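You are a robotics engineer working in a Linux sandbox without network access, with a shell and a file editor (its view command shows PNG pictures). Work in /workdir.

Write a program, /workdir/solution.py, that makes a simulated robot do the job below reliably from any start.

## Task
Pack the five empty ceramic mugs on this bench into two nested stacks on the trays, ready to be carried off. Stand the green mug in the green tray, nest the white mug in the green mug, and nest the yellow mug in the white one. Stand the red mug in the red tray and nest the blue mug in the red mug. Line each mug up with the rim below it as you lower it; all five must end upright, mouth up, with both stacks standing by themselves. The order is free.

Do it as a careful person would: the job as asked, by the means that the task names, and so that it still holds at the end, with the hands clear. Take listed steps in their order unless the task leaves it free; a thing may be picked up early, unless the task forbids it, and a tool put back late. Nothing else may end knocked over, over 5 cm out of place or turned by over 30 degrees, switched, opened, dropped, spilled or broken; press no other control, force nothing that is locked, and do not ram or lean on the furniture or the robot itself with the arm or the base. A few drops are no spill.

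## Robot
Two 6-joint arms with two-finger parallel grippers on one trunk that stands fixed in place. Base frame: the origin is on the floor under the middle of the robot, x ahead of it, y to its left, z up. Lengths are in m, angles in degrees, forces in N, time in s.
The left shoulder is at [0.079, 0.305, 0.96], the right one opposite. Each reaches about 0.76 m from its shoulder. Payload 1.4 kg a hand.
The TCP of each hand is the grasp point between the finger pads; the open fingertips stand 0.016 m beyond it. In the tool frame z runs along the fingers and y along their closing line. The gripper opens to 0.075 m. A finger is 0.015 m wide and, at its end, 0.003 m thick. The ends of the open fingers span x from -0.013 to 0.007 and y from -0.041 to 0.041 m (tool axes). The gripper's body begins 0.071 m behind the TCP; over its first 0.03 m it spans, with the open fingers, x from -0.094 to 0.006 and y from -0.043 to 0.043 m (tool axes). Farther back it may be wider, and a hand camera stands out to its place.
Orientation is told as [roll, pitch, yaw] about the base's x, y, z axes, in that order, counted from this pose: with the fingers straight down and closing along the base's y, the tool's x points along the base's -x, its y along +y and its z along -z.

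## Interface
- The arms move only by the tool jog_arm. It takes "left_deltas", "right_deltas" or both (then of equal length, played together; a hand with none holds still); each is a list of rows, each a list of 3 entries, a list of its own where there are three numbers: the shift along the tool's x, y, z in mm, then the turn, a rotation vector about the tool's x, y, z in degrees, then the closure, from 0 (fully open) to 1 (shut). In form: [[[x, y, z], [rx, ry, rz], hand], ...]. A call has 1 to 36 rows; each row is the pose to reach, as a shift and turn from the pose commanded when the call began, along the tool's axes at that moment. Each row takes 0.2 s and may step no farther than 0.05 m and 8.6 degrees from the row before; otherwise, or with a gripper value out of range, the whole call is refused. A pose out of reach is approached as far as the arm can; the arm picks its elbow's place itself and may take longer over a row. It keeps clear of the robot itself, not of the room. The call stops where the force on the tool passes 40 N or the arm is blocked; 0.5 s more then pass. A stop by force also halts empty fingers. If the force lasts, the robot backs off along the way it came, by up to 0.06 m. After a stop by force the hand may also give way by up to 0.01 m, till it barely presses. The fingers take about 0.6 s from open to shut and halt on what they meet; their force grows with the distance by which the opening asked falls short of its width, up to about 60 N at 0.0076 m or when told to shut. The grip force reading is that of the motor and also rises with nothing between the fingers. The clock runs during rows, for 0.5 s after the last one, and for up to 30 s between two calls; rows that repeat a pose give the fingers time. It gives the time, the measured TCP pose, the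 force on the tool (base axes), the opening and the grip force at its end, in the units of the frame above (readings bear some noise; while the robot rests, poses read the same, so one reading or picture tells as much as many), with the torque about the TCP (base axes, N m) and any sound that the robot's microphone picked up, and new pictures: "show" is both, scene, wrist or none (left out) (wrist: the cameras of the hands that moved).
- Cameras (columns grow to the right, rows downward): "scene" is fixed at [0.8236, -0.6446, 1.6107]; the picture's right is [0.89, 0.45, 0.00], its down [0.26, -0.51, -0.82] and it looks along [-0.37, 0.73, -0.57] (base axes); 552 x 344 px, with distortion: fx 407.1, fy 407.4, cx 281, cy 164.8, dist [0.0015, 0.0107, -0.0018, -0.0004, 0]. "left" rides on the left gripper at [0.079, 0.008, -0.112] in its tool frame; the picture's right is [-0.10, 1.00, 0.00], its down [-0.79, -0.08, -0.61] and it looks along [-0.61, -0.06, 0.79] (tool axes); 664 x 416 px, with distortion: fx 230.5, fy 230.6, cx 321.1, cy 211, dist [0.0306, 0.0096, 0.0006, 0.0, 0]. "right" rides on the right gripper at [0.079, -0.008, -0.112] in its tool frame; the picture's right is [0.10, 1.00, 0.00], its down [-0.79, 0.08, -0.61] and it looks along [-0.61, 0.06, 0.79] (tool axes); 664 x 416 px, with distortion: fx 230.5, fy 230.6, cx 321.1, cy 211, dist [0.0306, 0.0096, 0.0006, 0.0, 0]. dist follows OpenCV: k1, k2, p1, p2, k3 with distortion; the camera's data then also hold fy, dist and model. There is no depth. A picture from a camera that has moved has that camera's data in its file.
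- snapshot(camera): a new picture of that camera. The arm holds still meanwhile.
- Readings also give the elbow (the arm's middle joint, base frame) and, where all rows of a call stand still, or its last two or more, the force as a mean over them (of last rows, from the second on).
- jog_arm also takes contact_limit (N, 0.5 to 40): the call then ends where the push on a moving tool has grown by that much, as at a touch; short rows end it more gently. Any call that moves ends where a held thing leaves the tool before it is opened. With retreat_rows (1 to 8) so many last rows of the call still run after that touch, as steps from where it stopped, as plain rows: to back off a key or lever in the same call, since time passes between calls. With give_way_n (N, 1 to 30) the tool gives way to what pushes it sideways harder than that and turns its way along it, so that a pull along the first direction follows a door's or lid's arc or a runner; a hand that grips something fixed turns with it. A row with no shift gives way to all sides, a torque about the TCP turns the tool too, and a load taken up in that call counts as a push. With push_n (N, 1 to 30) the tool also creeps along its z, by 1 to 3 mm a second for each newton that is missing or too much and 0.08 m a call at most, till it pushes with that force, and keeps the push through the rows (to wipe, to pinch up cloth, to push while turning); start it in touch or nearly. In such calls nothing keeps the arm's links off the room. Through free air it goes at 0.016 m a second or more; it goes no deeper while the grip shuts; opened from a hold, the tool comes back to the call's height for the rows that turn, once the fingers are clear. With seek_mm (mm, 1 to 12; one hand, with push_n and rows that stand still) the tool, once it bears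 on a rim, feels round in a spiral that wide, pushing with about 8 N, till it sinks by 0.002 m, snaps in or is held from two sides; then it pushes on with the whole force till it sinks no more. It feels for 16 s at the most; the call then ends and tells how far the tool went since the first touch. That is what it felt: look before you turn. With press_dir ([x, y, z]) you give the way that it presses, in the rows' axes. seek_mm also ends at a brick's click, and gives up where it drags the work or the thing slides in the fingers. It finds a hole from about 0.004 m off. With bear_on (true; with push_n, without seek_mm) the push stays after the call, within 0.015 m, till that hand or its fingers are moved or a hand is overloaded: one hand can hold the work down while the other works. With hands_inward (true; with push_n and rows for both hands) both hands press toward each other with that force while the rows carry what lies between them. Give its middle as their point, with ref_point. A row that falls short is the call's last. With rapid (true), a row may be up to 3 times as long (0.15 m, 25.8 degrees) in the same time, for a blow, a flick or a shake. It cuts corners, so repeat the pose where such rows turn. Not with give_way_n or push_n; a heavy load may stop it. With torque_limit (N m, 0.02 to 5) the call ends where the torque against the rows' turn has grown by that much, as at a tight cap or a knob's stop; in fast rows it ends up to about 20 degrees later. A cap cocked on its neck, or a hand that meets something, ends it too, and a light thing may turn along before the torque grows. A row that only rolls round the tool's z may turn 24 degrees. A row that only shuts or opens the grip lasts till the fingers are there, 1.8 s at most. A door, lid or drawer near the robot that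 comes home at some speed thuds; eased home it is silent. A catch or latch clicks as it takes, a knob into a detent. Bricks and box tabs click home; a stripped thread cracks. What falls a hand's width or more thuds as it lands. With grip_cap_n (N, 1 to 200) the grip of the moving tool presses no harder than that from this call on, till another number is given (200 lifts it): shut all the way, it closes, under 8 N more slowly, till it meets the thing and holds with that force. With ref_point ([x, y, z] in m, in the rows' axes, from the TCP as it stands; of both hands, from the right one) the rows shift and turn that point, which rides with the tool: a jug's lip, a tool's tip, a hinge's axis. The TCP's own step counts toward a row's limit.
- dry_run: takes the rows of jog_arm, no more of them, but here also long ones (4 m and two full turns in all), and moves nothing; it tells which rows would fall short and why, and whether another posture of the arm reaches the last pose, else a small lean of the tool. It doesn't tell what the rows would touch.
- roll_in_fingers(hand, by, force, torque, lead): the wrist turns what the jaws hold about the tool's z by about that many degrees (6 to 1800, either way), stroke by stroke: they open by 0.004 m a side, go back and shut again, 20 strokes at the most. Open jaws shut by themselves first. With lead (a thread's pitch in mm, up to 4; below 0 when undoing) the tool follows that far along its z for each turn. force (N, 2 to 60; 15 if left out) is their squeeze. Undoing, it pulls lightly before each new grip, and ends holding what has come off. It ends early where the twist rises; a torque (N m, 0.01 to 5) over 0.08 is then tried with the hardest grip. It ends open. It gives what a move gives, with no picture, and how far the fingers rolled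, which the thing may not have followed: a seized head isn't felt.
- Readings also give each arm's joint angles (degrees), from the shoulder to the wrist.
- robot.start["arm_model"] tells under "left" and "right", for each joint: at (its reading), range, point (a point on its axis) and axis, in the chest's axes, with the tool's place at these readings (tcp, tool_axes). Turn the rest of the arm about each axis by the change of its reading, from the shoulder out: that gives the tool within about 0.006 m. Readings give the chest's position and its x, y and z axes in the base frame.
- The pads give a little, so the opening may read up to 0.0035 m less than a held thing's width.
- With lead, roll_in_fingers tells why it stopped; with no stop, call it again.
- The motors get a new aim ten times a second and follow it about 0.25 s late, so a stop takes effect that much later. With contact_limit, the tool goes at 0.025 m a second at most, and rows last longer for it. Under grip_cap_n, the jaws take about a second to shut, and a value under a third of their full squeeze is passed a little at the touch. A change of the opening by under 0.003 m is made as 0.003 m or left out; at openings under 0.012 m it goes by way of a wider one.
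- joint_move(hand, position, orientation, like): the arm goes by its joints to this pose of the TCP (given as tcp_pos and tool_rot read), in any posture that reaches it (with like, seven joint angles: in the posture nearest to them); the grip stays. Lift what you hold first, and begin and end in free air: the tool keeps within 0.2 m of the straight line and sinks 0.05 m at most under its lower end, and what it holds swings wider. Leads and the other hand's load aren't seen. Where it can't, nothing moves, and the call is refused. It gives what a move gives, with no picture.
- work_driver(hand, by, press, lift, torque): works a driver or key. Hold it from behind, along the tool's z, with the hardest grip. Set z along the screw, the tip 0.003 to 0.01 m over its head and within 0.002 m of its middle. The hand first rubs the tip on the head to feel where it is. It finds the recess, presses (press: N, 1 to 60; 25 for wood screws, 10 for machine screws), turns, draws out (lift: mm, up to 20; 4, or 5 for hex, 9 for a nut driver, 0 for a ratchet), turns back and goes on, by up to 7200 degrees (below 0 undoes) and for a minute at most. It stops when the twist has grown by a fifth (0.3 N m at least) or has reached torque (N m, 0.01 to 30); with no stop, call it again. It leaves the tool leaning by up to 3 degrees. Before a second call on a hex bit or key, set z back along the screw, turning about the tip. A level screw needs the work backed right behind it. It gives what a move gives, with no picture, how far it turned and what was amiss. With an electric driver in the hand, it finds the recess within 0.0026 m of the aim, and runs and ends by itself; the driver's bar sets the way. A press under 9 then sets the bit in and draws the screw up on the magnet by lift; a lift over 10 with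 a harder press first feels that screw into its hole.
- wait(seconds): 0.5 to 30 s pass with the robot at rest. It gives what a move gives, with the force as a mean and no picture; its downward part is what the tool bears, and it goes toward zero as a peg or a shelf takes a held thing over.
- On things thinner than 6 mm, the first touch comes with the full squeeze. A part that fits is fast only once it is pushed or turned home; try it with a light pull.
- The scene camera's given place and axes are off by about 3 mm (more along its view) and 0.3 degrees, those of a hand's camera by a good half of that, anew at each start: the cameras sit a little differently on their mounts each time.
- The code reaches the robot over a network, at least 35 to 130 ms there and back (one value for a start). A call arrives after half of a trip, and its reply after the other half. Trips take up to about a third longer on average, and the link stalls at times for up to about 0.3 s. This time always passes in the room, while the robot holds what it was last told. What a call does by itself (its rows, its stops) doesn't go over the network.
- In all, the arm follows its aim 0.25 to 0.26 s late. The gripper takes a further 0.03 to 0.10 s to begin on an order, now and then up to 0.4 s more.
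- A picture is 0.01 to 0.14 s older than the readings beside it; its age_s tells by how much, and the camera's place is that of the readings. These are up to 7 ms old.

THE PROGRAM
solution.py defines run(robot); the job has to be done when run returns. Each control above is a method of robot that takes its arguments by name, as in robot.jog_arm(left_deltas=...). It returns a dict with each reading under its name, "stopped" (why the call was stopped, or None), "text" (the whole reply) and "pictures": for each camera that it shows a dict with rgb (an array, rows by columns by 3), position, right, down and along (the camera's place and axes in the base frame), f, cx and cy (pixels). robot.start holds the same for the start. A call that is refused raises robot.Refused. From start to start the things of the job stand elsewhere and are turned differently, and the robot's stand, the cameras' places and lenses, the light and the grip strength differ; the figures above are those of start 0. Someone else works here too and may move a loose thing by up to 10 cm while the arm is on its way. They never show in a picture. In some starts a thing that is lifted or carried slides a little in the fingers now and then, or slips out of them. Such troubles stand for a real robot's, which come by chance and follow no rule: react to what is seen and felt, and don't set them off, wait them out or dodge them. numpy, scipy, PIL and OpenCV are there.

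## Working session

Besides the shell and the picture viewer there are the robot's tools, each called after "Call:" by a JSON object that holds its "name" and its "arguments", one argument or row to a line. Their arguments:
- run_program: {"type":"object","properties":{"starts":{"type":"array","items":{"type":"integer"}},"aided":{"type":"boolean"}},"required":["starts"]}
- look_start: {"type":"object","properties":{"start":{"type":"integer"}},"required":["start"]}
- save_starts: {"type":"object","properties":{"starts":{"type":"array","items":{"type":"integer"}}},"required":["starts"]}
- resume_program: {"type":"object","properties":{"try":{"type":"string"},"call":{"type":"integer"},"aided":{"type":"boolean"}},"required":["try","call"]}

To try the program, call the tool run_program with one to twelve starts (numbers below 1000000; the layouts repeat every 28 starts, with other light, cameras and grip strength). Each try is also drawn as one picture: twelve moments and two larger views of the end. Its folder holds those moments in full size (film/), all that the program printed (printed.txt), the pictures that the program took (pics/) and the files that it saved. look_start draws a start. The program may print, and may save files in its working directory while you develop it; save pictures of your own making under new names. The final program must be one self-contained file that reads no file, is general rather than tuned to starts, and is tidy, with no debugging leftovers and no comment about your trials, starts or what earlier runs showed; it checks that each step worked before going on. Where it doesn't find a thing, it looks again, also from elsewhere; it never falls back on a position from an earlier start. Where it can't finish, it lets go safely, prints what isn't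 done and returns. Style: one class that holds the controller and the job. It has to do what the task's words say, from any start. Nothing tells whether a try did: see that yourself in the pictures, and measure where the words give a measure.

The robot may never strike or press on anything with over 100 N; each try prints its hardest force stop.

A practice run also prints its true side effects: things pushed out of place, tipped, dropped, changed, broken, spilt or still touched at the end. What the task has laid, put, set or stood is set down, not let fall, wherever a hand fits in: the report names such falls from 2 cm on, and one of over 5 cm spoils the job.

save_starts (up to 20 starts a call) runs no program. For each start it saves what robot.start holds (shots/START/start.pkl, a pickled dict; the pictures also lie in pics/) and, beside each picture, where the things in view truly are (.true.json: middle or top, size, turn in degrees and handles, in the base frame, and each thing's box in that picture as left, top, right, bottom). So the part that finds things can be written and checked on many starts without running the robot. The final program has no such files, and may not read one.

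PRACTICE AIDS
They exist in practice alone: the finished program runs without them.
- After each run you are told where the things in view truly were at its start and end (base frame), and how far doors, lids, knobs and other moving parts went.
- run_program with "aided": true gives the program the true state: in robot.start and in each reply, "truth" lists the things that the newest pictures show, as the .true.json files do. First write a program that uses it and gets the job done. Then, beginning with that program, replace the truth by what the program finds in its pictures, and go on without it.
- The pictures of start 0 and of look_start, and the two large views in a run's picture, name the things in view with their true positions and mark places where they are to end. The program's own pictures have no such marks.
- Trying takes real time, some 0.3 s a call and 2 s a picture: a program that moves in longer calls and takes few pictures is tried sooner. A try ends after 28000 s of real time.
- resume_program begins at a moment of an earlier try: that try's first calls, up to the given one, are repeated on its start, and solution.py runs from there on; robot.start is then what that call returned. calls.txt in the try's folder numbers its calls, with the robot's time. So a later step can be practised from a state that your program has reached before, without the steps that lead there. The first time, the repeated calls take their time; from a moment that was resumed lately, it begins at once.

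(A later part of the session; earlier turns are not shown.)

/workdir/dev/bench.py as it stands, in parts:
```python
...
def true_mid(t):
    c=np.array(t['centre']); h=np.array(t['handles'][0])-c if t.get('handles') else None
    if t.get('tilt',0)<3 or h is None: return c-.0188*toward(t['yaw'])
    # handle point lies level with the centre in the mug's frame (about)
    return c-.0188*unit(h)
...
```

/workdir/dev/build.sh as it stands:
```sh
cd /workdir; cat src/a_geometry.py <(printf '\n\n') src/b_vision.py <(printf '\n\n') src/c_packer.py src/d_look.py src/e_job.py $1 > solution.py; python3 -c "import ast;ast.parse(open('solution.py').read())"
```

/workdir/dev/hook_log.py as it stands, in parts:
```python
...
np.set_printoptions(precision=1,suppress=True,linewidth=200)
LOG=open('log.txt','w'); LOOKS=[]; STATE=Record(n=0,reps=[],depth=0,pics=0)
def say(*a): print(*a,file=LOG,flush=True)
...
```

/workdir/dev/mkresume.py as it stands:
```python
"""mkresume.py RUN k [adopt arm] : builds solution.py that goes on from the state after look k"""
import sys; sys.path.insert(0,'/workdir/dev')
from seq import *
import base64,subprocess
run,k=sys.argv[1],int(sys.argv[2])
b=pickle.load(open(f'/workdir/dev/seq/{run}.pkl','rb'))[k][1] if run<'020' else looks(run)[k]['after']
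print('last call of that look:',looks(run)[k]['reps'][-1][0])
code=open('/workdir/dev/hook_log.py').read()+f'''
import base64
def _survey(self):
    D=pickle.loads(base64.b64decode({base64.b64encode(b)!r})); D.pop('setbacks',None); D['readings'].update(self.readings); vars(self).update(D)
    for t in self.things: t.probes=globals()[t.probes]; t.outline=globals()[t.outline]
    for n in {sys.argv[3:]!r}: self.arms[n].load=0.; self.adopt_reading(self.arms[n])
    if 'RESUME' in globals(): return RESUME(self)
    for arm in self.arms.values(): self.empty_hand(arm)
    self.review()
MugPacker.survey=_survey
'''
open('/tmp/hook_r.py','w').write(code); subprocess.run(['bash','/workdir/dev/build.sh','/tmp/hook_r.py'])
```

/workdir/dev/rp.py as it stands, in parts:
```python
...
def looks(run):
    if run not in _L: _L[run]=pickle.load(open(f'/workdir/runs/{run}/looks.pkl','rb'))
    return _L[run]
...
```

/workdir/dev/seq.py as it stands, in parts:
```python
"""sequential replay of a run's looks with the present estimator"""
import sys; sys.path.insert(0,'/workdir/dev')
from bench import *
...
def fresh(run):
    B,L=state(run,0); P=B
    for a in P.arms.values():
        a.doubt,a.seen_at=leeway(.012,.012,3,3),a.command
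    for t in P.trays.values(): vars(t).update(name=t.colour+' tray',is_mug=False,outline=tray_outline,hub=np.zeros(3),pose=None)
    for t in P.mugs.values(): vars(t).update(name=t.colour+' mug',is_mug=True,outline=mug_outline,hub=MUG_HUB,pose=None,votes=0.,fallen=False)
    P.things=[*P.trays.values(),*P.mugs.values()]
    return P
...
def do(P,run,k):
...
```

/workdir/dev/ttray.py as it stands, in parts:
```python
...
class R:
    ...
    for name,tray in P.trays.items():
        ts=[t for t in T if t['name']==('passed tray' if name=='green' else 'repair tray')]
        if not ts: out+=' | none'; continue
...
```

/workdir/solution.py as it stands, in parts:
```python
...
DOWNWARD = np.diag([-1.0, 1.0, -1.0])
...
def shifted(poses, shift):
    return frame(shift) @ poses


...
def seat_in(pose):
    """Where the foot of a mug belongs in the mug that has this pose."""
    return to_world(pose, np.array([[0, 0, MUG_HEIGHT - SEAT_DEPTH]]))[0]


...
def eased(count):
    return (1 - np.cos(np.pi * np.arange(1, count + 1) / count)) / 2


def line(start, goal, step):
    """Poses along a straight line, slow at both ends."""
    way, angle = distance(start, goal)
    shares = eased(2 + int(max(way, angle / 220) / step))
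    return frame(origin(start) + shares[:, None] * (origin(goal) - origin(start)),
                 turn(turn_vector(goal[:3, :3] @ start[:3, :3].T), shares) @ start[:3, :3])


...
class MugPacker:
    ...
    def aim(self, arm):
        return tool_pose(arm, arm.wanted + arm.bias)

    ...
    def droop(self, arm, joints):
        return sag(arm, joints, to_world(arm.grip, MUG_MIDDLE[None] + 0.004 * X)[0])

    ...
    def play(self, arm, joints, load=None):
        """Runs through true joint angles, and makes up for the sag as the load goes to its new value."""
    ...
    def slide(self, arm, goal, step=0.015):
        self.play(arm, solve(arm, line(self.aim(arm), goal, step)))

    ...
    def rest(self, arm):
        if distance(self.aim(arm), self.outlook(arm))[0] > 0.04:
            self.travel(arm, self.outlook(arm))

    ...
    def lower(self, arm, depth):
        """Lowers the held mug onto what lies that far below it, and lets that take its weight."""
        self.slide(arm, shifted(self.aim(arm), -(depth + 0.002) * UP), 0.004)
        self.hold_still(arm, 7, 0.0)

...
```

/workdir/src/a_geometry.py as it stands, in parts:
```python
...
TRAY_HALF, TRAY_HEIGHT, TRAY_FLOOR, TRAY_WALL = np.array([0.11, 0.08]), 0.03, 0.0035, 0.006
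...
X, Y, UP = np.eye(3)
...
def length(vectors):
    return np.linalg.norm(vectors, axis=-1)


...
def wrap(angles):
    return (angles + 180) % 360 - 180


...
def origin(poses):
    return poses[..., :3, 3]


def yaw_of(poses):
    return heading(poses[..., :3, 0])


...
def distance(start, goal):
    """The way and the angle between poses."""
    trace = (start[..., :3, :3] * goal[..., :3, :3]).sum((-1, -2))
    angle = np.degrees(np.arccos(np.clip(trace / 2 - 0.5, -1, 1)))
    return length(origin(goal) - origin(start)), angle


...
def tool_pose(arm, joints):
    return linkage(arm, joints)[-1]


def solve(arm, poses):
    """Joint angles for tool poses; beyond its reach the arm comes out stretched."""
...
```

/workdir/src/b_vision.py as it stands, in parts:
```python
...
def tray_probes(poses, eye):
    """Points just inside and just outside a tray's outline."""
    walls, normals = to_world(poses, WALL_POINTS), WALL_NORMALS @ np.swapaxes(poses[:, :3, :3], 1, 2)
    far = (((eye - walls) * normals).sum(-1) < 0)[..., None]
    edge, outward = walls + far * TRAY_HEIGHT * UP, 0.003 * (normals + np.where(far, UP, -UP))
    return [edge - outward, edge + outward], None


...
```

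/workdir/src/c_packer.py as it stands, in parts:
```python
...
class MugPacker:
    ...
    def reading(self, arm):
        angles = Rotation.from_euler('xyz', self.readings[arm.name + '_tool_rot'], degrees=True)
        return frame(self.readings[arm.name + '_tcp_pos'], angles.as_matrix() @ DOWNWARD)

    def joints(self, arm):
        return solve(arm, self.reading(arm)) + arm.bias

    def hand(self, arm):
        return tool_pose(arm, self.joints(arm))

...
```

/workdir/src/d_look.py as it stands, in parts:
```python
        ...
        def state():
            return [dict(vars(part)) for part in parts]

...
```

```bash
cd /workdir && python3 - <<'EOF'
import re
s=open('src/b_vision.py').read()
s=s.replace("walls + far * TRAY_HEIGHT * UP, 0.003 * (normals","walls + far * TRAY_HEIGHT * UP, 0.009 * (normals")
open('src/b_vision.py','w').write(s)
EOF
cat > dev/tsv.py <<'EOF'
"""replay the surveys of logged runs: errors against the truth"""
import sys; sys.path.insert(0,'/workdir/dev')
from seq import *
for run in sys.argv[1:]:
    if looks(run)[0]['name']!='survey': continue
    t=time.process_time(); P=fresh(run)
    try: V,L=do(P,run,0)
    except Exception as e: print(run,'EXC',repr(e)); continue
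    T=[t for n,c,r in L['reps'] for t in r['truth']]
    s=f'{run} v{len(V)} {time.process_time()-t:.0f}s'
    for x in P.things:
        s+=' '+x.name[0]+x.name.split()[1][0]
        if x.pose is None: s+='?'; continue
        if x.is_mug:
            M=[t for t in T if t['name']=='mug']; d=[length(true_mid(t)[:2]-origin(x.pose)[:2]) for t in M]; t=M[np.argmin(d)]
            s+=f'{1000*min(d):.0f}/{wrap(yaw_of(x.pose)-t["yaw"]):.0f}'
        else:
            t=[t for t in T if t['name']==('passed tray' if x.colour=='green' else 'repair tray')][0]
            s+=f'{1000*length(np.array((t.get("top") or t["centre"])[:2])-origin(x.pose)[:2]):.0f}/{wrap(2*(yaw_of(x.pose)-t["yaw"]))/2:.0f}'
        s+=f'({x.found/max(x.in_view,1):.1f})'
    print(s,f'front {P.front:.2f} mach',P.machine*100,flush=True)
EOF
cat dev/par.sh; bash dev/par.sh dev/tsv.py $(ls runs | grep -E '^(017|018|019|023)')
```

```text
# par.sh script args... : two processes
s=$1; shift; printf '%s\n' "$@" | OMP_NUM_THREADS=1 OPENBLAS_NUM_THREADS=1 xargs -P 2 -n 1 python3 $s
017_start5 v3 5s gt4/0(0.7) rt4/0(0.6) gm4/-3(0.7) wm3/-2(0.7) ym2/-4(0.7) rm2/-3(0.8) bm3/-2(0.8) front 0.37 mach [64. 26.]
017_start1 v3 8s gt7/-0(0.7) rt5/0(0.8) gm8/1(0.5) wm7/-1(0.7) ym6/0(0.7) rm5/0(0.8) bm6/3(0.8) front 0.37 mach [64. 27.]
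018_start0 v3 6s gt1/1(0.6) rt4/-0(0.6) gm1/1(0.7) wm1/0(0.6) ym0/-1(0.6) rm2/-2(0.9) bm1/1(0.8) front 0.36 mach [65. 47.]
018_start2 v3 7s gt4/-0(0.6) rt2/-1(0.8) gm5/-1(0.7) wm5/-3(0.8) ym2/1(0.8) rm0/-1(0.8) bm1/-1(0.9) front 0.47 mach [75. 27.]
018_start4 v3 5s gt5/0(0.9) rt6/0(0.8) gm5/2(0.7) wm5/5(0.6) ym5/-0(0.7) rm4/3(0.8) bm5/-1(0.8) front 0.36 mach [65. 27.]
018_start6 v3 6s gt6/-0(0.8) rt6/0(0.8) gm7/0(0.6) wm6/0(0.7) ym7/1(0.7) rm6/2(0.8) bm6/-0(0.9) front 0.33 mach [59. 43.]
019_start10 v3 7s gt8/-0(0.6) rt8/-1(0.8) gm7/-6(0.6) wm6/1(0.6) ym7/1(0.5) rm7/0(0.8) bm7/-1(0.8) front 0.37 mach [66. 27.]
019_start11 v3 10s gt7/-0(0.8) rt5/-0(0.9) gm4/6(0.7) wm6/3(0.6) ym5/0(0.7) rm4/0(0.9) bm3/-5(0.9) front 0.37 mach [65. 17.]
019_start12 v3 9s gt0/-0(0.8) rt2/1(0.7) gm2/-0(0.7) wm0/-0(0.6) ym2/-1(0.7) rm3/2(0.9) bm2/-1(0.8) front 0.47 mach [75. 36.]
019_start13 v3 8s gt4/-1(0.7) rt2/0(0.8) gm2/-1(0.6) wm3/2(0.7) ym2/0(0.8) rm3/-1(0.8) bm2/-3(0.9) front 0.32 mach [60. 41.]
019_start14 v3 9s gt4/-0(0.7) rt3/-0(0.8) gm2/2(0.6) wm3/0(0.7) ym3/-0(0.8) rm2/-2(0.8) bm3/-6(0.8) front 0.38 mach [65. 15.]
019_start15 v3 6s gt11/1(0.6) rt10/-0(0.7) gm7/1(0.7) wm9/4(0.7) ym7/-0(0.7) rm8/-2(0.7) bm7/-1(0.7) front 0.32 mach [59. 52.]
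019_start3 v3 7s gt5/-1(0.7) rt3/1(0.8) gm4/1(0.6) wm7/-4(0.7) ym3/3(0.7) rm4/-8(0.9) bm2/-0(0.8) front 0.32 mach [59. 52.]
019_start7 v3 10s gt11/0(0.7) rt10/-0(0.7) gm9/-1(0.6) wm10/-3(0.7) ym11/-4(0.8) rm8/1(0.8) bm11/-1(0.9) front 0.38 mach [66. 32.]
019_start8 v3 10s gt6/1(0.7) rt7/0(0.7) gm6/1(0.6) wm8/-4(0.8) ym7/3(0.7) rm8/4(0.8) bm7/3(0.9) front 0.37 mach [65. 27.]
019_start9 v3 7s gt7/-0(0.9) rt8/-0(0.8) gm5/-1(0.7) wm6/0(0.8) ym6/-1(0.6) rm5/-2(0.8) bm5/-1(0.8) front 0.32 mach [61. 42.]
023_start10 v3 10s gt8/-0(0.6) rt8/-1(0.8) gm7/-6(0.6) wm6/-2(0.6) ym7/1(0.5) rm7/0(0.8) bm7/-1(0.8) front 0.37 mach [66. 28.]
023_start14 v3 8s gt3/-0(0.6) rt4/-1(0.8) gm3/2(0.6) wm4/0(0.7) ym4/-0(0.8) rm3/-2(0.8) bm4/-6(0.8) front 0.38 mach [65. 15.]
023_start16 v3 10s gt9/-0(0.9) rt9/-1(0.8) gm9/-3(0.7) wm8/2(0.8) ym8/-3(0.7) rm8/-1(0.8) bm7/1(0.8) front 0.34 mach [61. 32.]
023_start18 v3 9s gt3/1(0.6) rt5/-0(0.6) gm2/3(0.7) wm2/1(0.7) ym2/1(0.6) rm3/2(0.8) bm3/0(0.6) front 0.38 mach [65. 26.]
023_start19 v3 4s gt3/0(0.7) rt3/0(0.7) gm4/0(0.6) wm6/1(0.7) ym4/1(0.6) rm3/3(0.8) bm4/-4(0.8) front 0.37 mach [64. 47.]
023_start20 v3 6s gt2/1(0.6) rt2/-0(0.7) gm4/-2(0.7) wm4/-0(0.6) ym4/0(0.7) rm4/0(0.7) bm5/0(0.7) front 0.36 mach [65. 16.]
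023_start22 v3 6s gt8/-1(0.7) rt7/0(0.9) gm8/0(0.6) wm8/-1(0.5) ym8/-0(0.7) rm6/-3(0.8) bm8/0(0.9) front 0.41 mach [65. 34.]
023_start24 v3 5s gt5/1(0.6) rt5/0(0.7) gm3/3(0.7) wm5/-4(0.7) ym3/4(0.6) rm2/1(0.8) bm1/1(0.7) front 0.39 mach [65. 26.]
023_start26 v3 6s gt9/-0(0.7) rt7/0(0.8) gm8/-0(0.7) wm7/2(0.8) ym6/4(0.7) rm7/-2(0.8) bm8/-1(0.9) front 0.37 mach [65. 37.]
023_start45 v3 6s gt9/1(0.9) rt9/-0(0.7) gm7/0(0.8) wm6/-1(0.7) ym6/-0(0.8) rm6/-3(0.9) bm6/-3(0.8) front 0.37 mach [66. 46.]
```

```bash
cd /workdir && sed -n '/advance yellow/,$p' runs/023_start20/log.txt | cut -c1-170 | head -120; sed -n 258,268p runs/023_start20/calls.txt | cut -c1-260
```

```text
195 advance yellow
199  look#41 4s
203  look#42 3s
205  pick right rim pitch 35 at [ 45.5 -10.2] yaw -3 to [43.5 -8.9] yaw 119
209   look#43 3s yellow~21mm/1° held w5.1 tilt1.3 z20 e100/117 pitch36
213  look#44 4s yellow~28mm/122° held w5.1 tilt2.2 z20 e62/81 pitch36
213  set_down 
215   lower 
217   let_go 
221   look#45 4s
221 advance yellow
225  look#46 4s yellow~1mm/12°
228  look#47 4s
234  look#48 4s
234  pick left handle pitch 65 at [43.2 -9.1] yaw 128 to [63.7  5.1] yaw 157
238   look#49 5s yellow~16mm/2° held w13.4 tilt2.5 z16 e93/124 pitch66
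238  nest 
241   look#50 1s yellow~318mm/28° held w13.4 tilt1.6 z231 e108/131 pitch66 yellow-seat [ -7.6 -15.8  44. ] t1.6
244   look#51 2s yellow~16mm/1° held w13.4 tilt1.4 z227 e110/131 pitch65 yellow-seat [-1.2 -2.6 39.4] t1.4
244   watch 
250   look#52 5s yellow~27mm/2° held w13.4 tilt0.4 z201 e132/179 pitch65 yellow-seat [ 2.   2.6 13.5] t0.4
257   look#53 2s yellow~3mm/1° held w13.4 tilt0.6 z199 e136/177 pitch65 yellow-seat [-0.   1.  11.7] t0.6
263   look#54 3s yellow~5mm/1° held w13.4 tilt0.2 z194 e135/179 pitch65 yellow-seat [-0.3  0.2  7.2] t0.2
263   lower 
   STOP 264 stopped in row 4 (left hand): the arm was blocked; the commanded pose is now the measured one
       ! lower stopped in row 4 (left hand): the arm was blocked; the commanded pose is now the measured one
      ! nest stopped in row 4 (left hand): the arm was blocked; the commanded pose is now the measured one
     ! advance stopped in row 4 (left hand): the arm was blocked; the commanded pose is now the measured one
264 empty_hand 
267  look#55 2s yellow~13mm/3° held w13.4 tilt2.8 z186 e91/117 pitch65 yellow-seat [-7.9  4.2 -1.3] t2.8
267  put_aside 
268   set_down 
272    lower 
274    let_go 
278    look#56 1s yellow~13mm/0°
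278 empty_hand 
283 review#57 4s g73/173P w150/214P y154/216 r63/166P b132/177P
283 advance yellow
286  look#58 5s yellow~88mm/0°
289  look#59 3s
294  look#60 4s
294  pick left handle pitch 65 at [47.9 23.7] yaw 157 to [63.2  5.2] yaw 157
298   look#61 3s yellow~16mm/2° held w13.4 tilt1.5 z16 e96/126 pitch65
298  nest 
301   look#62 1s yellow~327mm/8° held w13.4 tilt2.7 z248 e93/114 pitch63
304   look#63 2s yellow~25mm/2° held w13.4 tilt1.1 z229 e107/129 pitch63 yellow-seat [ 0.2  1.5 42. ] t1.1
304   watch 
   STOP 307 stopped in row 10 (left hand): the arm was blocked; the commanded pose is now the measured one
      ! nest stopped in row 10 (left hand): the arm was blocked; the commanded pose is now the measured one
     ! advance stopped in row 10 (left hand): the arm was blocked; the commanded pose is now the measured one
307 empty_hand 
310  look#64 2s yellow~44mm/6° held w13.4 tilt5.0 z188 e95/120 pitch63 yellow-seat [-16.    7.7   1.4] t5.0
310  put_aside 
311   set_down 
315    lower 
317    let_go 
321    look#65 3s yellow~20mm/0°
321 empty_hand 
326 review#66 3s g76/171P w151/215P y158/220 r62/161P b127/174P
326 advance yellow
329  look#67 5s
334  look#68 3s
334  pick left handle pitch 65 at [49.1 14.6] yaw 160 to [63.2  5.2] yaw 157
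338   look#69 4s yellow~19mm/1° held w13.4 tilt0.9 z18 e100/128 pitch64
338  nest 
341   look#70 2s yellow~290mm/6° held w13.4 tilt4.5 z252 e101/121 pitch64
344   look#71 4s yellow~16mm/2° held w13.4 tilt2.9 z240 e113/130 pitch64
347   look#72 1s held w13.4 tilt2.7 z238 e110/130 pitch64
350   look#73 1s held w13.4 tilt2.5 z237 e108/130 pitch64
      ! nest it does not hold still in the fingers
     ! advance it does not hold still in the fingers
350 empty_hand 
353  look#74 1s yellow~24mm/1° held w13.4 tilt3.3 z261 e105/129 pitch64
353  put_aside 
354   set_down 
357    lower 
359    let_go 
363    look#75 3s yellow~23mm/0°
363 empty_hand 
368 review#76 2s g76/172P w147/211P y161/220 r65/161P b123/170P
368 advance yellow
371  look#77 3s
377  look#78 2s
377  pick left handle pitch 65 at [49.3 14.9] yaw 160 to [63.2  5.3] yaw 157
381   look#79 4s yellow~17mm/2° held w13.4 tilt1.6 z16 e98/128 pitch65
381  nest 
384   look#80 1s yellow~287mm/6° held w13.4 tilt3.2 z250 e102/122 pitch65
387   look#81 2s yellow~18mm/1° held w13.4 tilt2.1 z233 e111/131 pitch65 yellow-seat [-1.9 -3.4 46.5] t2.1
387   watch 
393   look#82 5s yellow~34mm/3° held w13.4 tilt0.4 z200 e138/186 pitch65 yellow-seat [ 2.7  1.  13.7] t0.4
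397   look#83 2s yellow~40mm/2° held w13.4 tilt2.0 z240 e132/178 pitch65
      ! nest the mug below has left its place
     ! advance the mug below has left its place
397 empty_hand 
400  look#84 2s yellow~22mm/1° held w13.4 tilt2.8 z262 e109/130 pitch64
400  put_aside 
401   set_down 
404    lower 
406    let_go 
410    look#85 2s yellow~23mm/0°
410 empty_hand 
415 review#86 4s g76/170P w155/215 y177/240 r69/174P b131/176P white-seat [4.8 1.2 0.7] t6.8
415 advance white
418  look#87 4s white~3mm/2° white-seat [ 4.7 -1.9 -0.6] t7.4
     ! advance something holds the hand back
419 empty_hand 
419 empty_hand 
424 review#88 2s g68/160P w164/214 y166/226 r65/161P b124/170P white-seat [ 4.8 -1.7 -0.2] t7.6
424 advance white
427  look#89 3s white-seat [ 4.6 -2.3 -0.8] t7.4
     ! advance something holds the hand back
428 empty_hand 
428 empty_hand 
433 review#90 2s g68/160P w165/214 y169/225 r70/162P b125/173P white-seat [ 4.8 -2.  -0.2] t7.6
433 advance white
436  look#91 3s white-seat [ 4.8 -2.6 -0.3] t7.6
     ! advance something holds the hand back
437 empty_hand 
437 empty_hand 
442 review#92 1s g68/161P w163/215 y167/223 r65/164P b124/172P white-seat [ 5.  -2.2 -0. ] t7.8
258 502.2 s jog_arm
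259 504.9 s jog_arm
260 507.6 s jog_arm
261 507.7 s snapshot
262 507.9 s snapshot
263 508.2 s snapshot
264 512.6 s jog_arm
265 514.3 s jog_arm
266 514.4 s snapshot
267 514.6 s snapshot
268 523.9 s jog_arm
```

```bash
cd /workdir && cat > dev/lag.py <<'EOF'
import sys; sys.path.insert(0,'/workdir/dev')
from bench import *
for run in sys.argv[1:]:
    rows=[]
    for k,L in enumerate(looks(run)):
        P,_=state(run,k)
        for a in P.arms.values():
            if a.held:
                q=solve(a,P.reading(a)); d=a.command-q; w,an=distance(tool_pose(a,a.command),P.reading(a))
                rows.append((k,a.name[0],1000*w,an,d))
    if not rows: continue
    D=np.array([r[4] for r in rows]); 
    print(run,'maxway %.0f maxang %.1f'%(max(r[2] for r in rows),max(r[3] for r in rows)),'joint max',abs(D).max(0))
    if run=='023_start20':
        for r in rows:
            if r[0]>=49: print('   ',r[0],r[1],'%.0f %.1f'%r[2:4],r[4])
EOF
python3 dev/lag.py $(ls runs | grep -E '^(018|019|023)')
```

```text
018_start0 maxway 54 maxang 8.5 joint max [0.3 2.4 2.2 5.3 3.1 0.5]
018_start2 maxway 60 maxang 9.1 joint max [0.4 2.9 1.8 6.1 2.3 0.9]
018_start4 maxway 54 maxang 8.4 joint max [0.3 2.6 1.9 5.4 1.9 0.9]
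018_start6 maxway 42 maxang 7.6 joint max [0.4 2.1 1.9 5.  2.5 0.4]
019_start10 maxway 51 maxang 8.2 joint max [0.6 2.5 2.6 5.7 1.8 0.8]
019_start11 maxway 43 maxang 7.9 joint max [0.4 2.3 1.7 5.2 2.5 0.4]
019_start12 maxway 56 maxang 8.4 joint max [0.5 2.8 2.6 6.  2.8 0.6]
019_start13 maxway 43 maxang 7.9 joint max [0.4 2.5 5.2 5.5 2.6 0.7]
019_start14 maxway 59 maxang 8.8 joint max [0.3 2.7 2.2 6.  2.4 0.6]
019_start15 maxway 54 maxang 8.7 joint max [0.6 1.7 4.8 4.7 2.7 0.8]
019_start3 maxway 50 maxang 8.2 joint max [0.3 2.6 1.7 5.6 1.1 0.5]
019_start7 maxway 46 maxang 7.9 joint max [0.3 2.5 2.5 5.4 3.2 0.5]
019_start8 maxway 42 maxang 7.6 joint max [0.3 2.4 1.9 5.1 2.7 0.6]
019_start9 maxway 46 maxang 8.0 joint max [0.3 2.5 2.  5.4 3.  0.6]
023_start10 maxway 43 maxang 7.8 joint max [0.4 2.3 2.2 5.2 2.  0.6]
023_start16 maxway 47 maxang 8.2 joint max [0.5 2.4 1.8 5.3 3.2 0.6]
023_start18 maxway 46 maxang 8.3 joint max [0.5 2.6 2.  5.4 3.5 0.9]
023_start19 maxway 45 maxang 7.8 joint max [0.3 2.8 1.9 5.2 1.6 0.6]
023_start20 maxway 47 maxang 7.9 joint max [0.3 3.6 3.7 5.3 2.7 0.6]
    49 l 45 7.6 [ 0.  -1.7 -1.8 -4.2  0.4 -0.2]
    50 l 33 5.9 [ 0.3 -0.3 -2.2 -3.4 -0.1 -0.3]
    51 l 30 6.3 [ 0.2 -1.1  0.2 -5.3 -0.   0.2]
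    52 l 44 7.8 [-0.3 -2.3 -0.4 -5.1  0.  -0.4]
    53 l 43 7.8 [-0.  -2.  -0.5 -5.3  0.4 -0.4]
    54 l 45 7.9 [-0.  -2.3 -0.6 -5.1  0.5 -0.3]
    55 l 16 2.9 [ 0.  -0.4 -0.7 -1.8  0.1  0. ]
    61 l 33 5.8 [-0.1 -1.7 -1.7 -2.3  0.2  0.3]
    62 l 26 5.1 [-0.3 -0.7 -0.7 -3.8 -0.2 -0.2]
    63 l 29 5.6 [-0.2 -0.7 -0.9 -3.9 -0.  -0.1]
    64 l 14 2.3 [ 0.  -0.  -1.4 -0.8 -0.1  0. ]
    69 l 32 4.5 [ 0.1 -3.6 -1.4  0.5  0.   0. ]
    70 l 19 3.1 [-0.   0.1 -2.  -1.2  0.2 -0.2]
    71 l 20 3.4 [ 0.1  0.2 -2.2 -1.4  0.1 -0.3]
    72 l 20 3.8 [ 0.3 -0.6 -0.6 -2.5  0.2 -0.3]
    73 l 21 4.1 [ 0.3 -1.   0.1 -3.2  0.1 -0.2]
    74 l 19 3.4 [ 0.2  0.3 -2.  -1.7 -0.1 -0.3]
    79 l 32 4.3 [ 0.1 -3.3 -1.7  0.8  0.1 -0.1]
    80 l 20 3.7 [-0.2 -0.  -1.4 -2.3 -0.2  0.2]
    81 l 26 4.7 [ 0.2  0.2 -2.3 -2.7  0.  -0.1]
    82 l 32 5.2 [-0.1 -1.7 -0.7 -2.7  0.3 -0.2]
    83 l 20 3.2 [-0.   0.1 -2.1 -1.2  0.2 -0.2]
    84 l 19 3.0 [-0.   1.1 -3.7 -0.3  0.3 -0.2]
023_start22 maxway 48 maxang 8.0 joint max [0.3 2.8 9.5 5.1 2.9 0.9]
023_start24 maxway 42 maxang 7.5 joint max [0.3 2.3 1.9 5.2 2.5 0.4]
023_start26 maxway 45 maxang 7.9 joint max [0.3 2.3 1.8 5.  2.8 0.5]
023_start45 maxway 59 maxang 8.8 joint max [0.3 2.6 2.  5.5 3.  0.5]
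```

```bash
cd /workdir && python3 dev/mkresume.py 023_start20 54 && cat >> solution.py <<'EOF'
def RESUME(self):
    arm=self.arms['left']; mug=arm.held; R=self.robot.r; J=R.jog_arm
    def jog(**k):
        r=J(**k); print(r['text'][:900] if r['stopped'] else 'ok',r['clock'],r['left_tcp_pos'],r['left_tool_rot'],r['left_force'],r['left_joint angles']); return r
    self.robot.jog_arm=jog
    print(self.readings['left_tcp_pos'],self.readings['left_tool_rot'],self.readings['left_force'],self.readings['left_joint angles'],origin(tool_pose(arm,arm.command))*1000)
    try: self.lower(arm,(origin(mug.pose) - seat_in(mug.below.pose))[2])
    except RuntimeError as e: print(e)
    r=R.wait(seconds=2); print(r['left_tcp_pos'],r['left_tool_rot'],r['left_force'])
    print(R.dry_run(left_deltas=[[[0,0,-1],[0,0,0],1]])['text'][:600])
    raise RuntimeError('done')
EOF
```

```text
last call of that look: 263
```

Call:
{"name": "resume_program", "arguments": {
  "try": "023_start20",
  "call": 263,
  "aided": true
}}

```text
start 20: the program crashed; ended at 515 s after 4 calls; force stops 0; side effects: mug5 is still touched; picture: runs/024_start20/film.png
truly, at the start (base frame, m): mug middle [0.44, 0.075, 0.927], turned 170.0 degrees; passed tray top [0.64, 0.047, 0.883], turned -6.0 degrees; mug middle [0.495, 0.318, 0.927], turned 126.0 degrees; mug middle [0.474, -0.105, 0.927], turned 0.0 degrees; mug middle [0.426, -0.268, 0.927], turned -90.0 degrees; repair tray top [0.72, -0.24, 0.883], turned -160.0 degrees; mug middle [0.545, -0.435, 0.927], turned 72.0 degrees; record bench beige drawer middle [0.555, 0.305, 0.757], slid to 0.0 (shut 0.0, open 0.34); record bench black drawer middle [0.555, -0.275, 0.757], slid to 0.0 (shut 0.0, open 0.34); velvet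 brush middle [0.507, 0.605, 0.896], turned -90.0 degrees; record cleaner pump button middle [0.682, 0.225, 1.014], slid to -0.0 (shut 0.0, open 0.003); passed tray middle [0.64, 0.047, 0.895], turned -6.0 degrees; repair tray middle [0.72, -0.24, 0.895], turned -160.0 degrees
truly, at the end (base frame, m): mug middle [0.621, 0.055, 0.931], turned 159.0 degrees; passed tray top [0.64, 0.047, 0.883], turned -5.0 degrees; mug middle [0.621, 0.056, 1.022], turned 156.0 degrees; mug middle [0.618, 0.057, 1.114], turned 157.0 degrees; mug middle [0.705, -0.244, 0.931], turned -173.0 degrees; mug middle [0.706, -0.244, 1.023], turned -172.0 degrees; record cleaner pump button middle [0.682, 0.225, 1.014], slid to -0.0 (shut 0.0, open 0.003); record cleaner vacuum switch middle [0.672, 0.285, 1.022], turned to -0.0 degrees (shut 0.0, open 50.0); passed tray middle [0.64, 0.047, 0.895], turned -5.0 degrees; velvet lips middle [0.761, 0.225, 1.034], slid to -0.0 (shut 0.0, open 0.005); suction wand middle [0.8, 0.226, 1.043], turned to 0.0 degrees (shut 0.0, open 85.0); distilled water beaker middle [0.843, -0.075, 0.945], turned 0.0 degrees; repair tray middle [0.72, -0.24, 0.895], turned -160.0 degrees; record bench beige drawer middle [0.555, 0.305, 0.757], slid to 0.0 (shut 0.0, open 0.34); record bench black drawer middle [0.555, -0.275, 0.757], slid to 0.0 (shut 0.0, open 0.34)
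truly, parts that move: record bench beige drawer slides from 0 (shut) to 340 (open) mm: 0 at the start, 0 to 0 on the way, 0 at the end; record bench black drawer slides from 0 (shut) to 340 (open) mm: 0 at the start, 0 to 0 on the way, 0 at the end; record cleaner pump button slides from 0 (shut) to 3 (open) mm: -0 at the start, -0 to -0 on the way, -0 at the end; velvet lips slides from 0 (shut) to 5 (open) mm: -0 at the start, -0 to -0 on the way, -0 at the end; suction wand turns from 0 (shut) to 85 (open) degrees: 0 at the start, 0 to 0 on the way, 0 at the end; record cleaner platter turns from 0 (shut) to 360 (open) degrees: 0 at the start, 0 to 0 on the way, 0 at the end; record cleaner vacuum switch turns from 0 (shut) to 50 (open) degrees: -0 at the start, -0 to -0 on the way, -0 at the end
[0.5652, 0.0699, 1.1728] [3.0, -71.5, -26.7] [7.0, -2.0, 1.2] [24.9, 18.1, 0.0, 67.2, 23.2, 91.3, -0.6] [ 564.9   68.2 1218.1]
ok 509.8 [0.566, 0.069, 1.1655] [2.7, -71.9, -26.7] [6.2, -2.6, 1.8] [24.9, 17.5, 0.0, 70.1, 20.5, 91.0, -0.6]
ok 511.8 [0.5645, 0.0701, 1.1622] [2.3, -71.3, -26.0] [0.3, -0.1, -0.8] [24.9, 17.2, 0.0, 70.8, 20.6, 91.2, -0.4]
[0.5645, 0.07, 1.1621] [2.3, -71.3, -26.0] [-0.9, 1.2, -0.5]
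every row is in reach
Nothing is done: done
Traceback (most recent call last):
  File "solution.py", line 1660, in run
    finally: say('end',STATE.n,STATE.clock,f'{_t.time()-t:.0f}s cpu {_t.process_time()-c:.0f}s'); pickle.dump(LOOKS,open('looks.pkl','wb'))
                               ^^^^^^^^^^^
AttributeError: 'types.SimpleNamespace' object has no attribute 'clock'
```

```bash
cd /workdir && sed -i 's/STATE=Record(n=0,/STATE=Record(clock=0,n=0,/' dev/hook_log.py && python3 dev/mkresume.py 023_start20 54 && cat >> solution.py <<'EOF'
def RESUME(self):
    arm=self.arms['left']; mug=arm.held; R=self.robot.r
    C=[tool_pose(arm,arm.command)]; base=shifted(C[0],np.array([-.0,0,.075]))
    def go(dzs,tag,**kw):
        P=[shifted(C[0],np.array([0,0,z/1000])) for z in dzs]
        st=np.linalg.inv(C[0])@np.array(P)
        p0=np.array(self.readings['left_tcp_pos'])
        r=R.jog_arm(left_deltas=[[(1000*origin(s)).tolist(),[0,0,0],1] for s in st],**kw); self.readings.update(r); C[0]=P[-1]
        lag=1000*(origin(C[0])-r['left_tcp_pos'])
        say(tag,'moved',1000*(r['left_tcp_pos']-p0),'lag',lag,r['left_force'],r['clock'],r['stopped'] or '')
        if r['stopped']:
            say(r['text'][:700]); 
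            e=Rotation.from_matrix(base[:3,:3]@DOWNWARD).as_euler('xyz',degrees=True)
            r=R.joint_move(hand='left',position=origin(base).tolist(),orientation=e.tolist()); self.readings.update(r); C[0]=base
            say('joint_move lag',1000*(origin(base)-r['left_tcp_pos']),r['clock'],r['stopped'],r['left_joint angles'])
    go(75*eased(8),'raise')
    for rep in range(3):
        go([13,22,22,18,12,8,4,2,0,0],'sink')
        go(-9*eased(4),'lower')
        go(9*eased(4),'up')
        go(-9*eased(4),'down')
        go([0]*7,'still')
        go(4*eased(20),'creep up')
        go(-8*eased(20),'creep down')
        go(4*eased(2),'up4')
    raise RuntimeError('done')
EOF
```

```text
last call of that look: 263
```

Call:
{"name": "resume_program", "arguments": {
  "try": "023_start20",
  "call": 263,
  "aided": true
}}

```text
start 20: the program ran to its end; ended at 512 s after 3 calls; force stops 0; side effects: mug5 is still touched; picture: runs/025_start20/film.png
truly, at the start (base frame, m): mug middle [0.44, 0.075, 0.927], turned 170.0 degrees; passed tray top [0.64, 0.047, 0.883], turned -6.0 degrees; mug middle [0.495, 0.318, 0.927], turned 126.0 degrees; mug middle [0.474, -0.105, 0.927], turned 0.0 degrees; mug middle [0.426, -0.268, 0.927], turned -90.0 degrees; repair tray top [0.72, -0.24, 0.883], turned -160.0 degrees; mug middle [0.545, -0.435, 0.927], turned 72.0 degrees; record bench beige drawer middle [0.555, 0.305, 0.757], slid to 0.0 (shut 0.0, open 0.34); record bench black drawer middle [0.555, -0.275, 0.757], slid to 0.0 (shut 0.0, open 0.34); velvet brush middle [0.507, 0.605, 0.896], turned -90.0 degrees; record cleaner pump button middle [0.682, 0.225, 1.014], slid to -0.0 (shut 0.0, open 0.003); passed tray middle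 [0.64, 0.047, 0.895], turned -6.0 degrees; repair tray middle [0.72, -0.24, 0.895], turned -160.0 degrees
truly, at the end (base frame, m): mug middle [0.621, 0.056, 0.931], turned 159.0 degrees; mug middle [0.621, 0.056, 1.023], turned 156.0 degrees; mug middle [0.607, 0.06, 1.162], turned 157.0 degrees; mug middle [0.705, -0.244, 0.931], turned -173.0 degrees; repair tray top [0.72, -0.24, 0.883], turned -160.0 degrees; mug middle [0.706, -0.244, 1.023], turned -172.0 degrees; record cleaner pump button middle [0.682, 0.225, 1.014], slid to -0.0 (shut 0.0, open 0.003); record cleaner vacuum switch middle [0.672, 0.285, 1.022], turned to -0.0 degrees (shut 0.0, open 50.0); velvet lips middle [0.761, 0.225, 1.034], slid to -0.0 (shut 0.0, open 0.005); passed tray middle [0.64, 0.047, 0.895], turned -5.0 degrees; suction wand middle [0.8, 0.226, 1.043], turned to 0.0 degrees (shut 0.0, open 85.0); repair tray middle [0.72, -0.24, 0.895], turned -160.0 degrees; distilled water beaker middle [0.843, -0.075, 0.945], turned 0.0 degrees
truly, parts that move: record bench beige drawer slides from 0 (shut) to 340 (open) mm: 0 at the start, 0 to 0 on the way, 0 at the end; record bench black drawer slides from 0 (shut) to 340 (open) mm: 0 at the start, 0 to 0 on the way, 0 at the end; record cleaner pump button slides from 0 (shut) to 3 (open) mm: -0 at the start, -0 to -0 on the way, -0 at the end; record cleaner vacuum switch turns from 0 (shut) to 50 (open) degrees: -0 at the start, -0 to -0 on the way, -0 at the end; velvet lips slides from 0 (shut) to 5 (open) mm: -0 at the start, -0 to -0 on the way, -0 at the end; suction wand turns from 0 (shut) to 85 (open) degrees: 0 at the start, 0 to 0 on the way, 0 at the end
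Nothing is done: it found no way there; nothing moved
```

```bash
cd /workdir && cat runs/025_start20/log.txt | cut -c1-220
```

```text
raise moved [-1.9 -0.3 91.5] lag [ 1.4 -1.4 28.8] [-5.2, 2.8, -8.0] 510.5 
sink moved [ -1.3   0.6 -41.2] lag [ 2.7 -2.  70. ] [-4.1, 2.7, -5.2] 511.9 stopped in row 2 (left hand): the arm was blocked; the commanded pose is now the measured one
clock: 511.9
left_tcp_pos: [0.5622, 0.0702, 1.2231]
left_tool_rot: [2.4, -67.2, -26.3]
left_force: [-4.1, 2.7, -5.2]
left_torque: [-0.01, 0.02, -0.02]
left_gripper_width: 0.0134
left_grip_force: 58.0
left_joint angles: [25.0, 35.3, 0.0, 22.4, 55.1, 91.1, -0.5]
left_elbow: [0.2169, 0.2269, 1.1749]
left hand out of reach, approached as far as the arm can: row 1 (row 1: the arm is stretched; short by 0.012 m and 0.0 degrees)
right_tcp_pos: [0.5185, -0.0435, 1.1598]
right_tool_rot: [2.2, -64.0, 35.4]
right_force: [0.7, 0.4, -0.5]
right_torque: [-0.02, 0.02, 0.01]
right_gripper_width: 0.0422
right_grip_force: 0.2
right_joint angles: [26.3, 16.9, 0.0, 65.3, 34.3, 79.6, -4.1]
right_elbow: [0.1472, 
end 0 0 7s cpu 0s
```

```bash
cd /workdir && python3 dev/mkresume.py 023_start20 54 && cat >> solution.py <<'EOF'
def RESUME(self):
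    arm=self.arms['left']; mug=arm.held; R=self.robot.r
    self.rest(self.arms['right'])
    q=arm.wanted+arm.bias
    self.slide(arm,shifted(self.aim(arm),.02*UP)); q1=arm.wanted+arm.bias
    self.play(arm,q1+eased(10)[:,None]*[-13,0,0,0,0,0]); self.play(arm,(q+[-13,0,0,0,0,0])[None])
    C=[tool_pose(arm,arm.command)]; base=C[0]
    def go(dzs,tag,**kw):
        P=[shifted(C[0],np.array([0,0,z/1000])) for z in dzs]
        st=np.linalg.inv(C[0])@np.array(P)
        p0=np.array(self.readings['left_tcp_pos'])
        r=R.jog_arm(left_deltas=[[(1000*origin(s)).tolist(),[0,0,0],1] for s in st],**kw); self.readings.update(r); C[0]=P[-1]
        lag=1000*(origin(C[0])-r['left_tcp_pos'])
        say(tag,'moved',1000*(r['left_tcp_pos']-p0),'lag',lag,r['left_force'],r['clock'],r['stopped'] or '')
        if r['stopped']:
            e=Rotation.from_matrix(base[:3,:3]@DOWNWARD).as_euler('xyz',degrees=True)
            r=R.joint_move(hand='left',position=origin(base).tolist(),orientation=e.tolist()); self.readings.update(r); C[0]=base
            say('joint_move lag',1000*(origin(base)-r['left_tcp_pos']),r['clock'],r['stopped'],r['left_joint angles'])
    for rep in range(3):
        go([13,22,22,18,12,8,4,2,0,0],'sink')
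        go(-9*eased(4),'lower')
        go(9*eased(4),'up')
        go(-9*eased(4),'down')
        go([0]*7,'still')
        go(4*eased(20),'creep up')
        go(-8*eased(20),'creep down')
        go(13*eased(2),'up13')
    raise RuntimeError('done')
EOF
```

```text
last call of that look: 263
```

Call:
{"name": "resume_program", "arguments": {
  "try": "023_start20",
  "call": 263,
  "aided": true
}}

```text
start 20: the program ran to its end; ended at 517 s after 4 calls; force stops 0; side effects: mug5 is still touched; picture: runs/026_start20/film.png
truly, at the start (base frame, m): mug middle [0.44, 0.075, 0.927], turned 170.0 degrees; passed tray top [0.64, 0.047, 0.883], turned -6.0 degrees; mug middle [0.495, 0.318, 0.927], turned 126.0 degrees; mug middle [0.474, -0.105, 0.927], turned 0.0 degrees; mug middle [0.426, -0.268, 0.927], turned -90.0 degrees; repair tray top [0.72, -0.24, 0.883], turned -160.0 degrees; mug middle [0.545, -0.435, 0.927], turned 72.0 degrees; record bench beige drawer middle [0.555, 0.305, 0.757], slid to 0.0 (shut 0.0, open 0.34); record bench black drawer middle [0.555, -0.275, 0.757], slid to 0.0 (shut 0.0, open 0.34); velvet brush middle [0.507, 0.605, 0.896], turned -90.0 degrees; record cleaner pump button middle [0.682, 0.225, 1.014], slid to -0.0 (shut 0.0, open 0.003); passed tray middle [0.64, 0.047, 0.895], turned -6.0 degrees; repair tray middle [0.72, -0.24, 0.895], turned -160.0 degrees
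truly, at the end (base frame, m): mug middle [0.621, 0.056, 0.931], turned 159.0 degrees; passed tray top [0.64, 0.047, 0.883], turned -5.0 degrees; mug middle [0.621, 0.056, 1.023], turned 156.0 degrees; mug middle [0.539, -0.051, 1.091], turned 144.0 degrees; mug middle [0.705, -0.244, 0.931], turned -173.0 degrees; repair tray top [0.72, -0.24, 0.883], turned -160.0 degrees; mug middle [0.706, -0.244, 1.023], turned -172.0 degrees; passed tray middle [0.64, 0.047, 0.895], turned -5.0 degrees; record cleaner pump button middle [0.682, 0.225, 1.014], slid to -0.0 (shut 0.0, open 0.003); record cleaner vacuum switch middle [0.672, 0.285, 1.022], turned to -0.0 degrees (shut 0.0, open 50.0); velvet lips middle [0.761, 0.225, 1.034], slid to -0.0 (shut 0.0, open 0.005); repair tray middle [0.72, -0.24, 0.895], turned -160.0 degrees; distilled water beaker middle [0.843, -0.075, 0.945], turned 0.0 degrees; suction wand middle [0.8, 0.226, 1.043], turned to 0.0 degrees (shut 0.0, open 85.0); record bench black drawer middle [0.555, -0.275, 0.757], slid to 0.0 (shut 0.0, open 0.34)
truly, parts that move: record bench beige drawer slides from 0 (shut) to 340 (open) mm: 0 at the start, 0 to 0 on the way, 0 at the end; record bench black drawer slides from 0 (shut) to 340 (open) mm: 0 at the start, 0 to 0 on the way, 0 at the end; record cleaner pump button slides from 0 (shut) to 3 (open) mm: -0 at the start, -0 to -0 on the way, -0 at the end; record cleaner vacuum switch turns from 0 (shut) to 50 (open) degrees: -0 at the start, -0 to -0 on the way, -0 at the end; velvet lips slides from 0 (shut) to 5 (open) mm: -0 at the start, -0 to -0 on the way, -0 at the end; suction wand turns from 0 (shut) to 85 (open) degrees: 0 at the start, 0 to 0 on the way, 0 at the end
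Nothing is done: stopped in row 1 (left hand): the arm was blocked; the commanded pose is now the measured one
```

```bash
cd /workdir && cat runs/026_start20/log.txt | cut -c1-220
```

```text
   STOP 4 stopped in row 1 (left hand): the arm was blocked; the commanded pose is now the measured one
end 4 517.2 19s cpu 0s
```

```bash
cd /workdir && cat > dev/lag.py <<'EOF'
import sys; sys.path.insert(0,'/workdir/dev')
from bench import *
for run in sys.argv[1:]:
    rows=[]
    stops=[int(l.split()[1]) for l in open(f'/workdir/runs/{run}/log.txt') if 'STOP' in l]
    for k,L in enumerate(looks(run)):
        if stops and L['reps'] and L['reps'][0][0]>stops[0]: break
        P,_=state(run,k,'after')
        for a in P.arms.values():
            if a.held:
                C=tool_pose(a,a.command); w,an=distance(C,P.reading(a)); w2,an2=distance(C,P.hand(a))
                rows.append((k,1000*w,an,1000*w2,an2,*(a.command-P.joints(a))[1:4],a.held.level))
    if not rows: continue
    D=np.array(rows); 
    print(run,stops,'read',D[:,1:3].max(0),'true',D[:,3:5].max(0),'joints',abs(D[:,5:8]).max(0),'last',D[-1,1:8])
EOF
python3 dev/lag.py $(ls runs | grep -E '^(018|019|023)'); grep -h STOP runs/*/log.txt | cut -c1-120 | sort | uniq -c; grep -l "blocked" runs/*/printed.txt runs/*/log.txt
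```

```text
018_start0 [] read [54.   8.5] true [60.  11.9] joints [5.5 5.9 9.5] last [ 1.9  0.3  4.5  6.6 -1.2  2.4 -2.1]
018_start2 [] read [60.4  9.1] true [54.9 14.7] joints [ 4.8  9.5 18.6] last [ 3.9  0.4 14.8  6.6 -0.5  5.9 -8.6]
018_start4 [] read [53.7  8.4] true [75.4 11.2] joints [5.7 3.4 7.4] last [ 1.3  0.4  1.4  1.3  0.1 -0.3  0.4]
018_start6 [157] read [41.8  7.6] true [52.  10.4] joints [4.3 5.7 7.7] last [30.7  5.7 41.7  8.  -2.9 -1.1 -4.4]
019_start10 [] read [51.2  8.2] true [51.7  8. ] joints [ 6.  12.7  6.6] last [ 1.6  0.2 20.3  4.   5.2 -6.9  4.9]
019_start11 [] read [43.4  7.9] true [57.1 10.4] joints [4.8 5.1 8.3] last [ 1.2  0.2 13.1  2.6 -1.4  0.6 -1.1]
019_start12 [86] read [56.   8.4] true [65.7  9.7] joints [4.2 4.3 6.4] last [12.2  1.6 17.2  1.6  1.1 -4.3  1.5]
019_start13 [] read [43.2  7.9] true [64.8 13. ] joints [ 7.1  5.  10.8] last [ 2.6  0.4 19.8  4.2 -2.4  1.7 -2.8]
019_start14 [] read [59.   8.8] true [84.1 13.8] joints [ 5.3  6.9 12.7] last [ 3.6  0.1 31.5  9.3 -3.3  2.9 -3.9]
019_start15 [21] read [14.3  3.2] true [23.8  5.2] joints [0.1 2.2 2.3] last [14.3  3.2 23.8  5.2 -0.1 -2.2 -2.3]
019_start3 [] read [50.2  8.2] true [60.6 10.3] joints [3.1 6.9 5.8] last [ 1.2  0.2  9.1  2.3  3.1 -5.7  4.4]
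019_start7 [] read [46.4  7.9] true [51.9  8.9] joints [2.9 5.8 6.4] last [ 1.1  0.1  7.9  2.2 -0.2  0.9  0.6]
019_start8 [] read [42.3  7.6] true [45.9  9.4] joints [3.6 6.1 7.5] last [ 1.4  0.2  6.7  3.8  0.9 -3.2  2.9]
019_start9 [] read [45.8  8. ] true [53.2  9.7] joints [4.2 9.  8.3] last [ 1.6  0.2  5.6  1.7 -0.6  0.5 -0.7]
023_start10 [] read [42.5  7.8] true [44.4  7.4] joints [2.9 6.9 6. ] last [ 0.5  0.2 11.8  4.1  2.6 -3.9  5. ]
023_start16 [] read [46.7  8.2] true [45.7  7.3] joints [4.  2.9 5.4] last [ 1.1  0.2  9.4  2.8 -0.7 -0.1  3. ]
023_start18 [19] read [15.5  3.2] true [19.1  5.4] joints [1.1 3.6 0.3] last [15.5  3.2 19.1  5.4  1.1 -3.6  0.3]
023_start19 [] read [45.5  7.8] true [57.5  9.6] joints [3.1 6.  5.6] last [ 1.3  0.3  5.5  3.7  0.4 -0.7 -0.8]
023_start20 [264, 307] read [47.5  7.9] true [78.6 14.3] joints [ 6.7  4.6 11.7] last [ 45.3   7.9  78.4  14.3  -6.5   3.1 -10.9]
023_start22 [] read [47.7  8. ] true [63.4 10.3] joints [ 4.5 10.8  6.7] last [ 0.7  0.  14.7  2.2 -1.9  1.2 -1.2]
023_start24 [] read [42.   7.5] true [58.9 10.1] joints [5.1 5.  6.7] last [ 0.7  0.2  5.6  1.8  1.2 -1.5  1.7]
023_start26 [] read [45.2  7.9] true [55.7  9.5] joints [2.3 4.5 5.8] last [ 0.5  0.2  5.7  3.9  1.3 -2.7  2.3]
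023_start45 [] read [59.   8.8] true [68.5  9.3] joints [4.6 2.5 6.3] last [ 1.5  0.1 10.8  1.5 -1.   0.   0.8]
      1    STOP 157 stopped in row 19 (left hand): the held thing left the tool; the commanded pose is now the measured one
      1    STOP 19 stopped in row 7 (right hand): the held thing left the tool; the commanded pose is now the measured one
      1    STOP 21 stopped in row 6 (right hand): the held thing left the tool; the commanded pose is now the measured one
      1    STOP 24 stopped in row 2 (left hand): the held thing left the tool; the commanded pose is now the measured one
      1    STOP 264 stopped in row 4 (left hand): the arm was blocked; the commanded pose is now the measured one
      1    STOP 307 stopped in row 10 (left hand): the arm was blocked; the commanded pose is now the measured one
      1    STOP 4 stopped in row 1 (left hand): the arm was blocked; the commanded pose is now the measured one
      1    STOP 48 stopped in row 27 (left hand): the held thing left the tool; the commanded pose is now the measured one
      1    STOP 86 stopped in row 6 (right hand): the held thing left the tool; the commanded pose is now the measured one
runs/023_start20/printed.txt
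runs/026_start20/printed.txt
runs/023_start20/log.txt
runs/025_start20/log.txt
runs/026_start20/log.txt
```

```bash
cd /workdir && python3 dev/mkresume.py 023_start20 54 && cat >> solution.py <<'EOF'
def RESUME(self):
    arm=self.arms['left']; mug=arm.held; R=self.robot.r
    self.rest(self.arms['right'])
    q=arm.wanted+arm.bias+[-13,0,0,0,0,0]; G=np.array([0,1,1,1,0,0.]); goal=tool_pose(arm,q)
    def recommand():
        arm.wanted,arm.trim=solve(arm,self.reading(arm)),np.zeros(6); arm.command=arm.wanted-arm.load*self.droop(arm,arm.wanted)
        g=tool_pose(arm,arm.command); p0=np.array(self.readings['left_tcp_pos']); t=_t.time(); c=self.readings['clock']
        r=R.joint_move(hand='left',position=origin(g).tolist(),orientation=Rotation.from_matrix(g[:3,:3]@DOWNWARD).as_euler('xyz',degrees=True).tolist(),like=self.readings['left_joint angles']); self.readings.update(r)
        say('   joint_move moved',1000*(r['left_tcp_pos']-p0),'lag',arm.command-solve(arm,self.reading(arm)),'%.1fs'%(r['clock']-c),r['stopped'])
    def do(tag,rows):
        try: self.play(arm,np.array(rows))
        except RuntimeError as e: say(tag,'STOP',str(e)[:40],len(rows)); recommand(); return
        say(tag,'miss',1000*(origin(self.hand(arm)@arm.grip)-origin(tool_pose(arm,rows[-1])@arm.grip)),'lag',arm.command-solve(arm,self.reading(arm)),'%.0f %.1f'%tuple(np.array(distance(tool_pose(arm,arm.command),self.hand(arm)))*[1000,1]))
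    q0=arm.wanted+arm.bias
    do('up',q0-3*G*eased(4)[:,None]); do('swing',q0-3*G+eased(10)[:,None]*[-13,0,0,0,0,0]); arm.trim=np.zeros(6)
    top=shifted(goal,.03*UP); prof=np.array([0.6, 1, 1, 0.8, 0.55, 0.35, 0.2, 0.08, 0, 0])[:,None]
    for rep in range(3):
        do('with gravity',q-3*G*prof)
        do('rise',solve(arm,line(self.aim(arm),top,.01)))
        do('straight down',solve(arm,line(top,goal,.004)))
        do('still',[arm.wanted+arm.bias]*7)
        do('rise',solve(arm,line(self.aim(arm),top,.01)))
        do('slow down then gravity',[*(solve(arm,line(top,goal,.002))-3*G*np.linspace(0,1,17)[:,None]*0),*(q-3*G*prof)])
    raise RuntimeError('done')
EOF
sed -i 's/-3\*G\*np.linspace(0,1,17)\[:,None\]\*0//' solution.py
```

```text
last call of that look: 263
```

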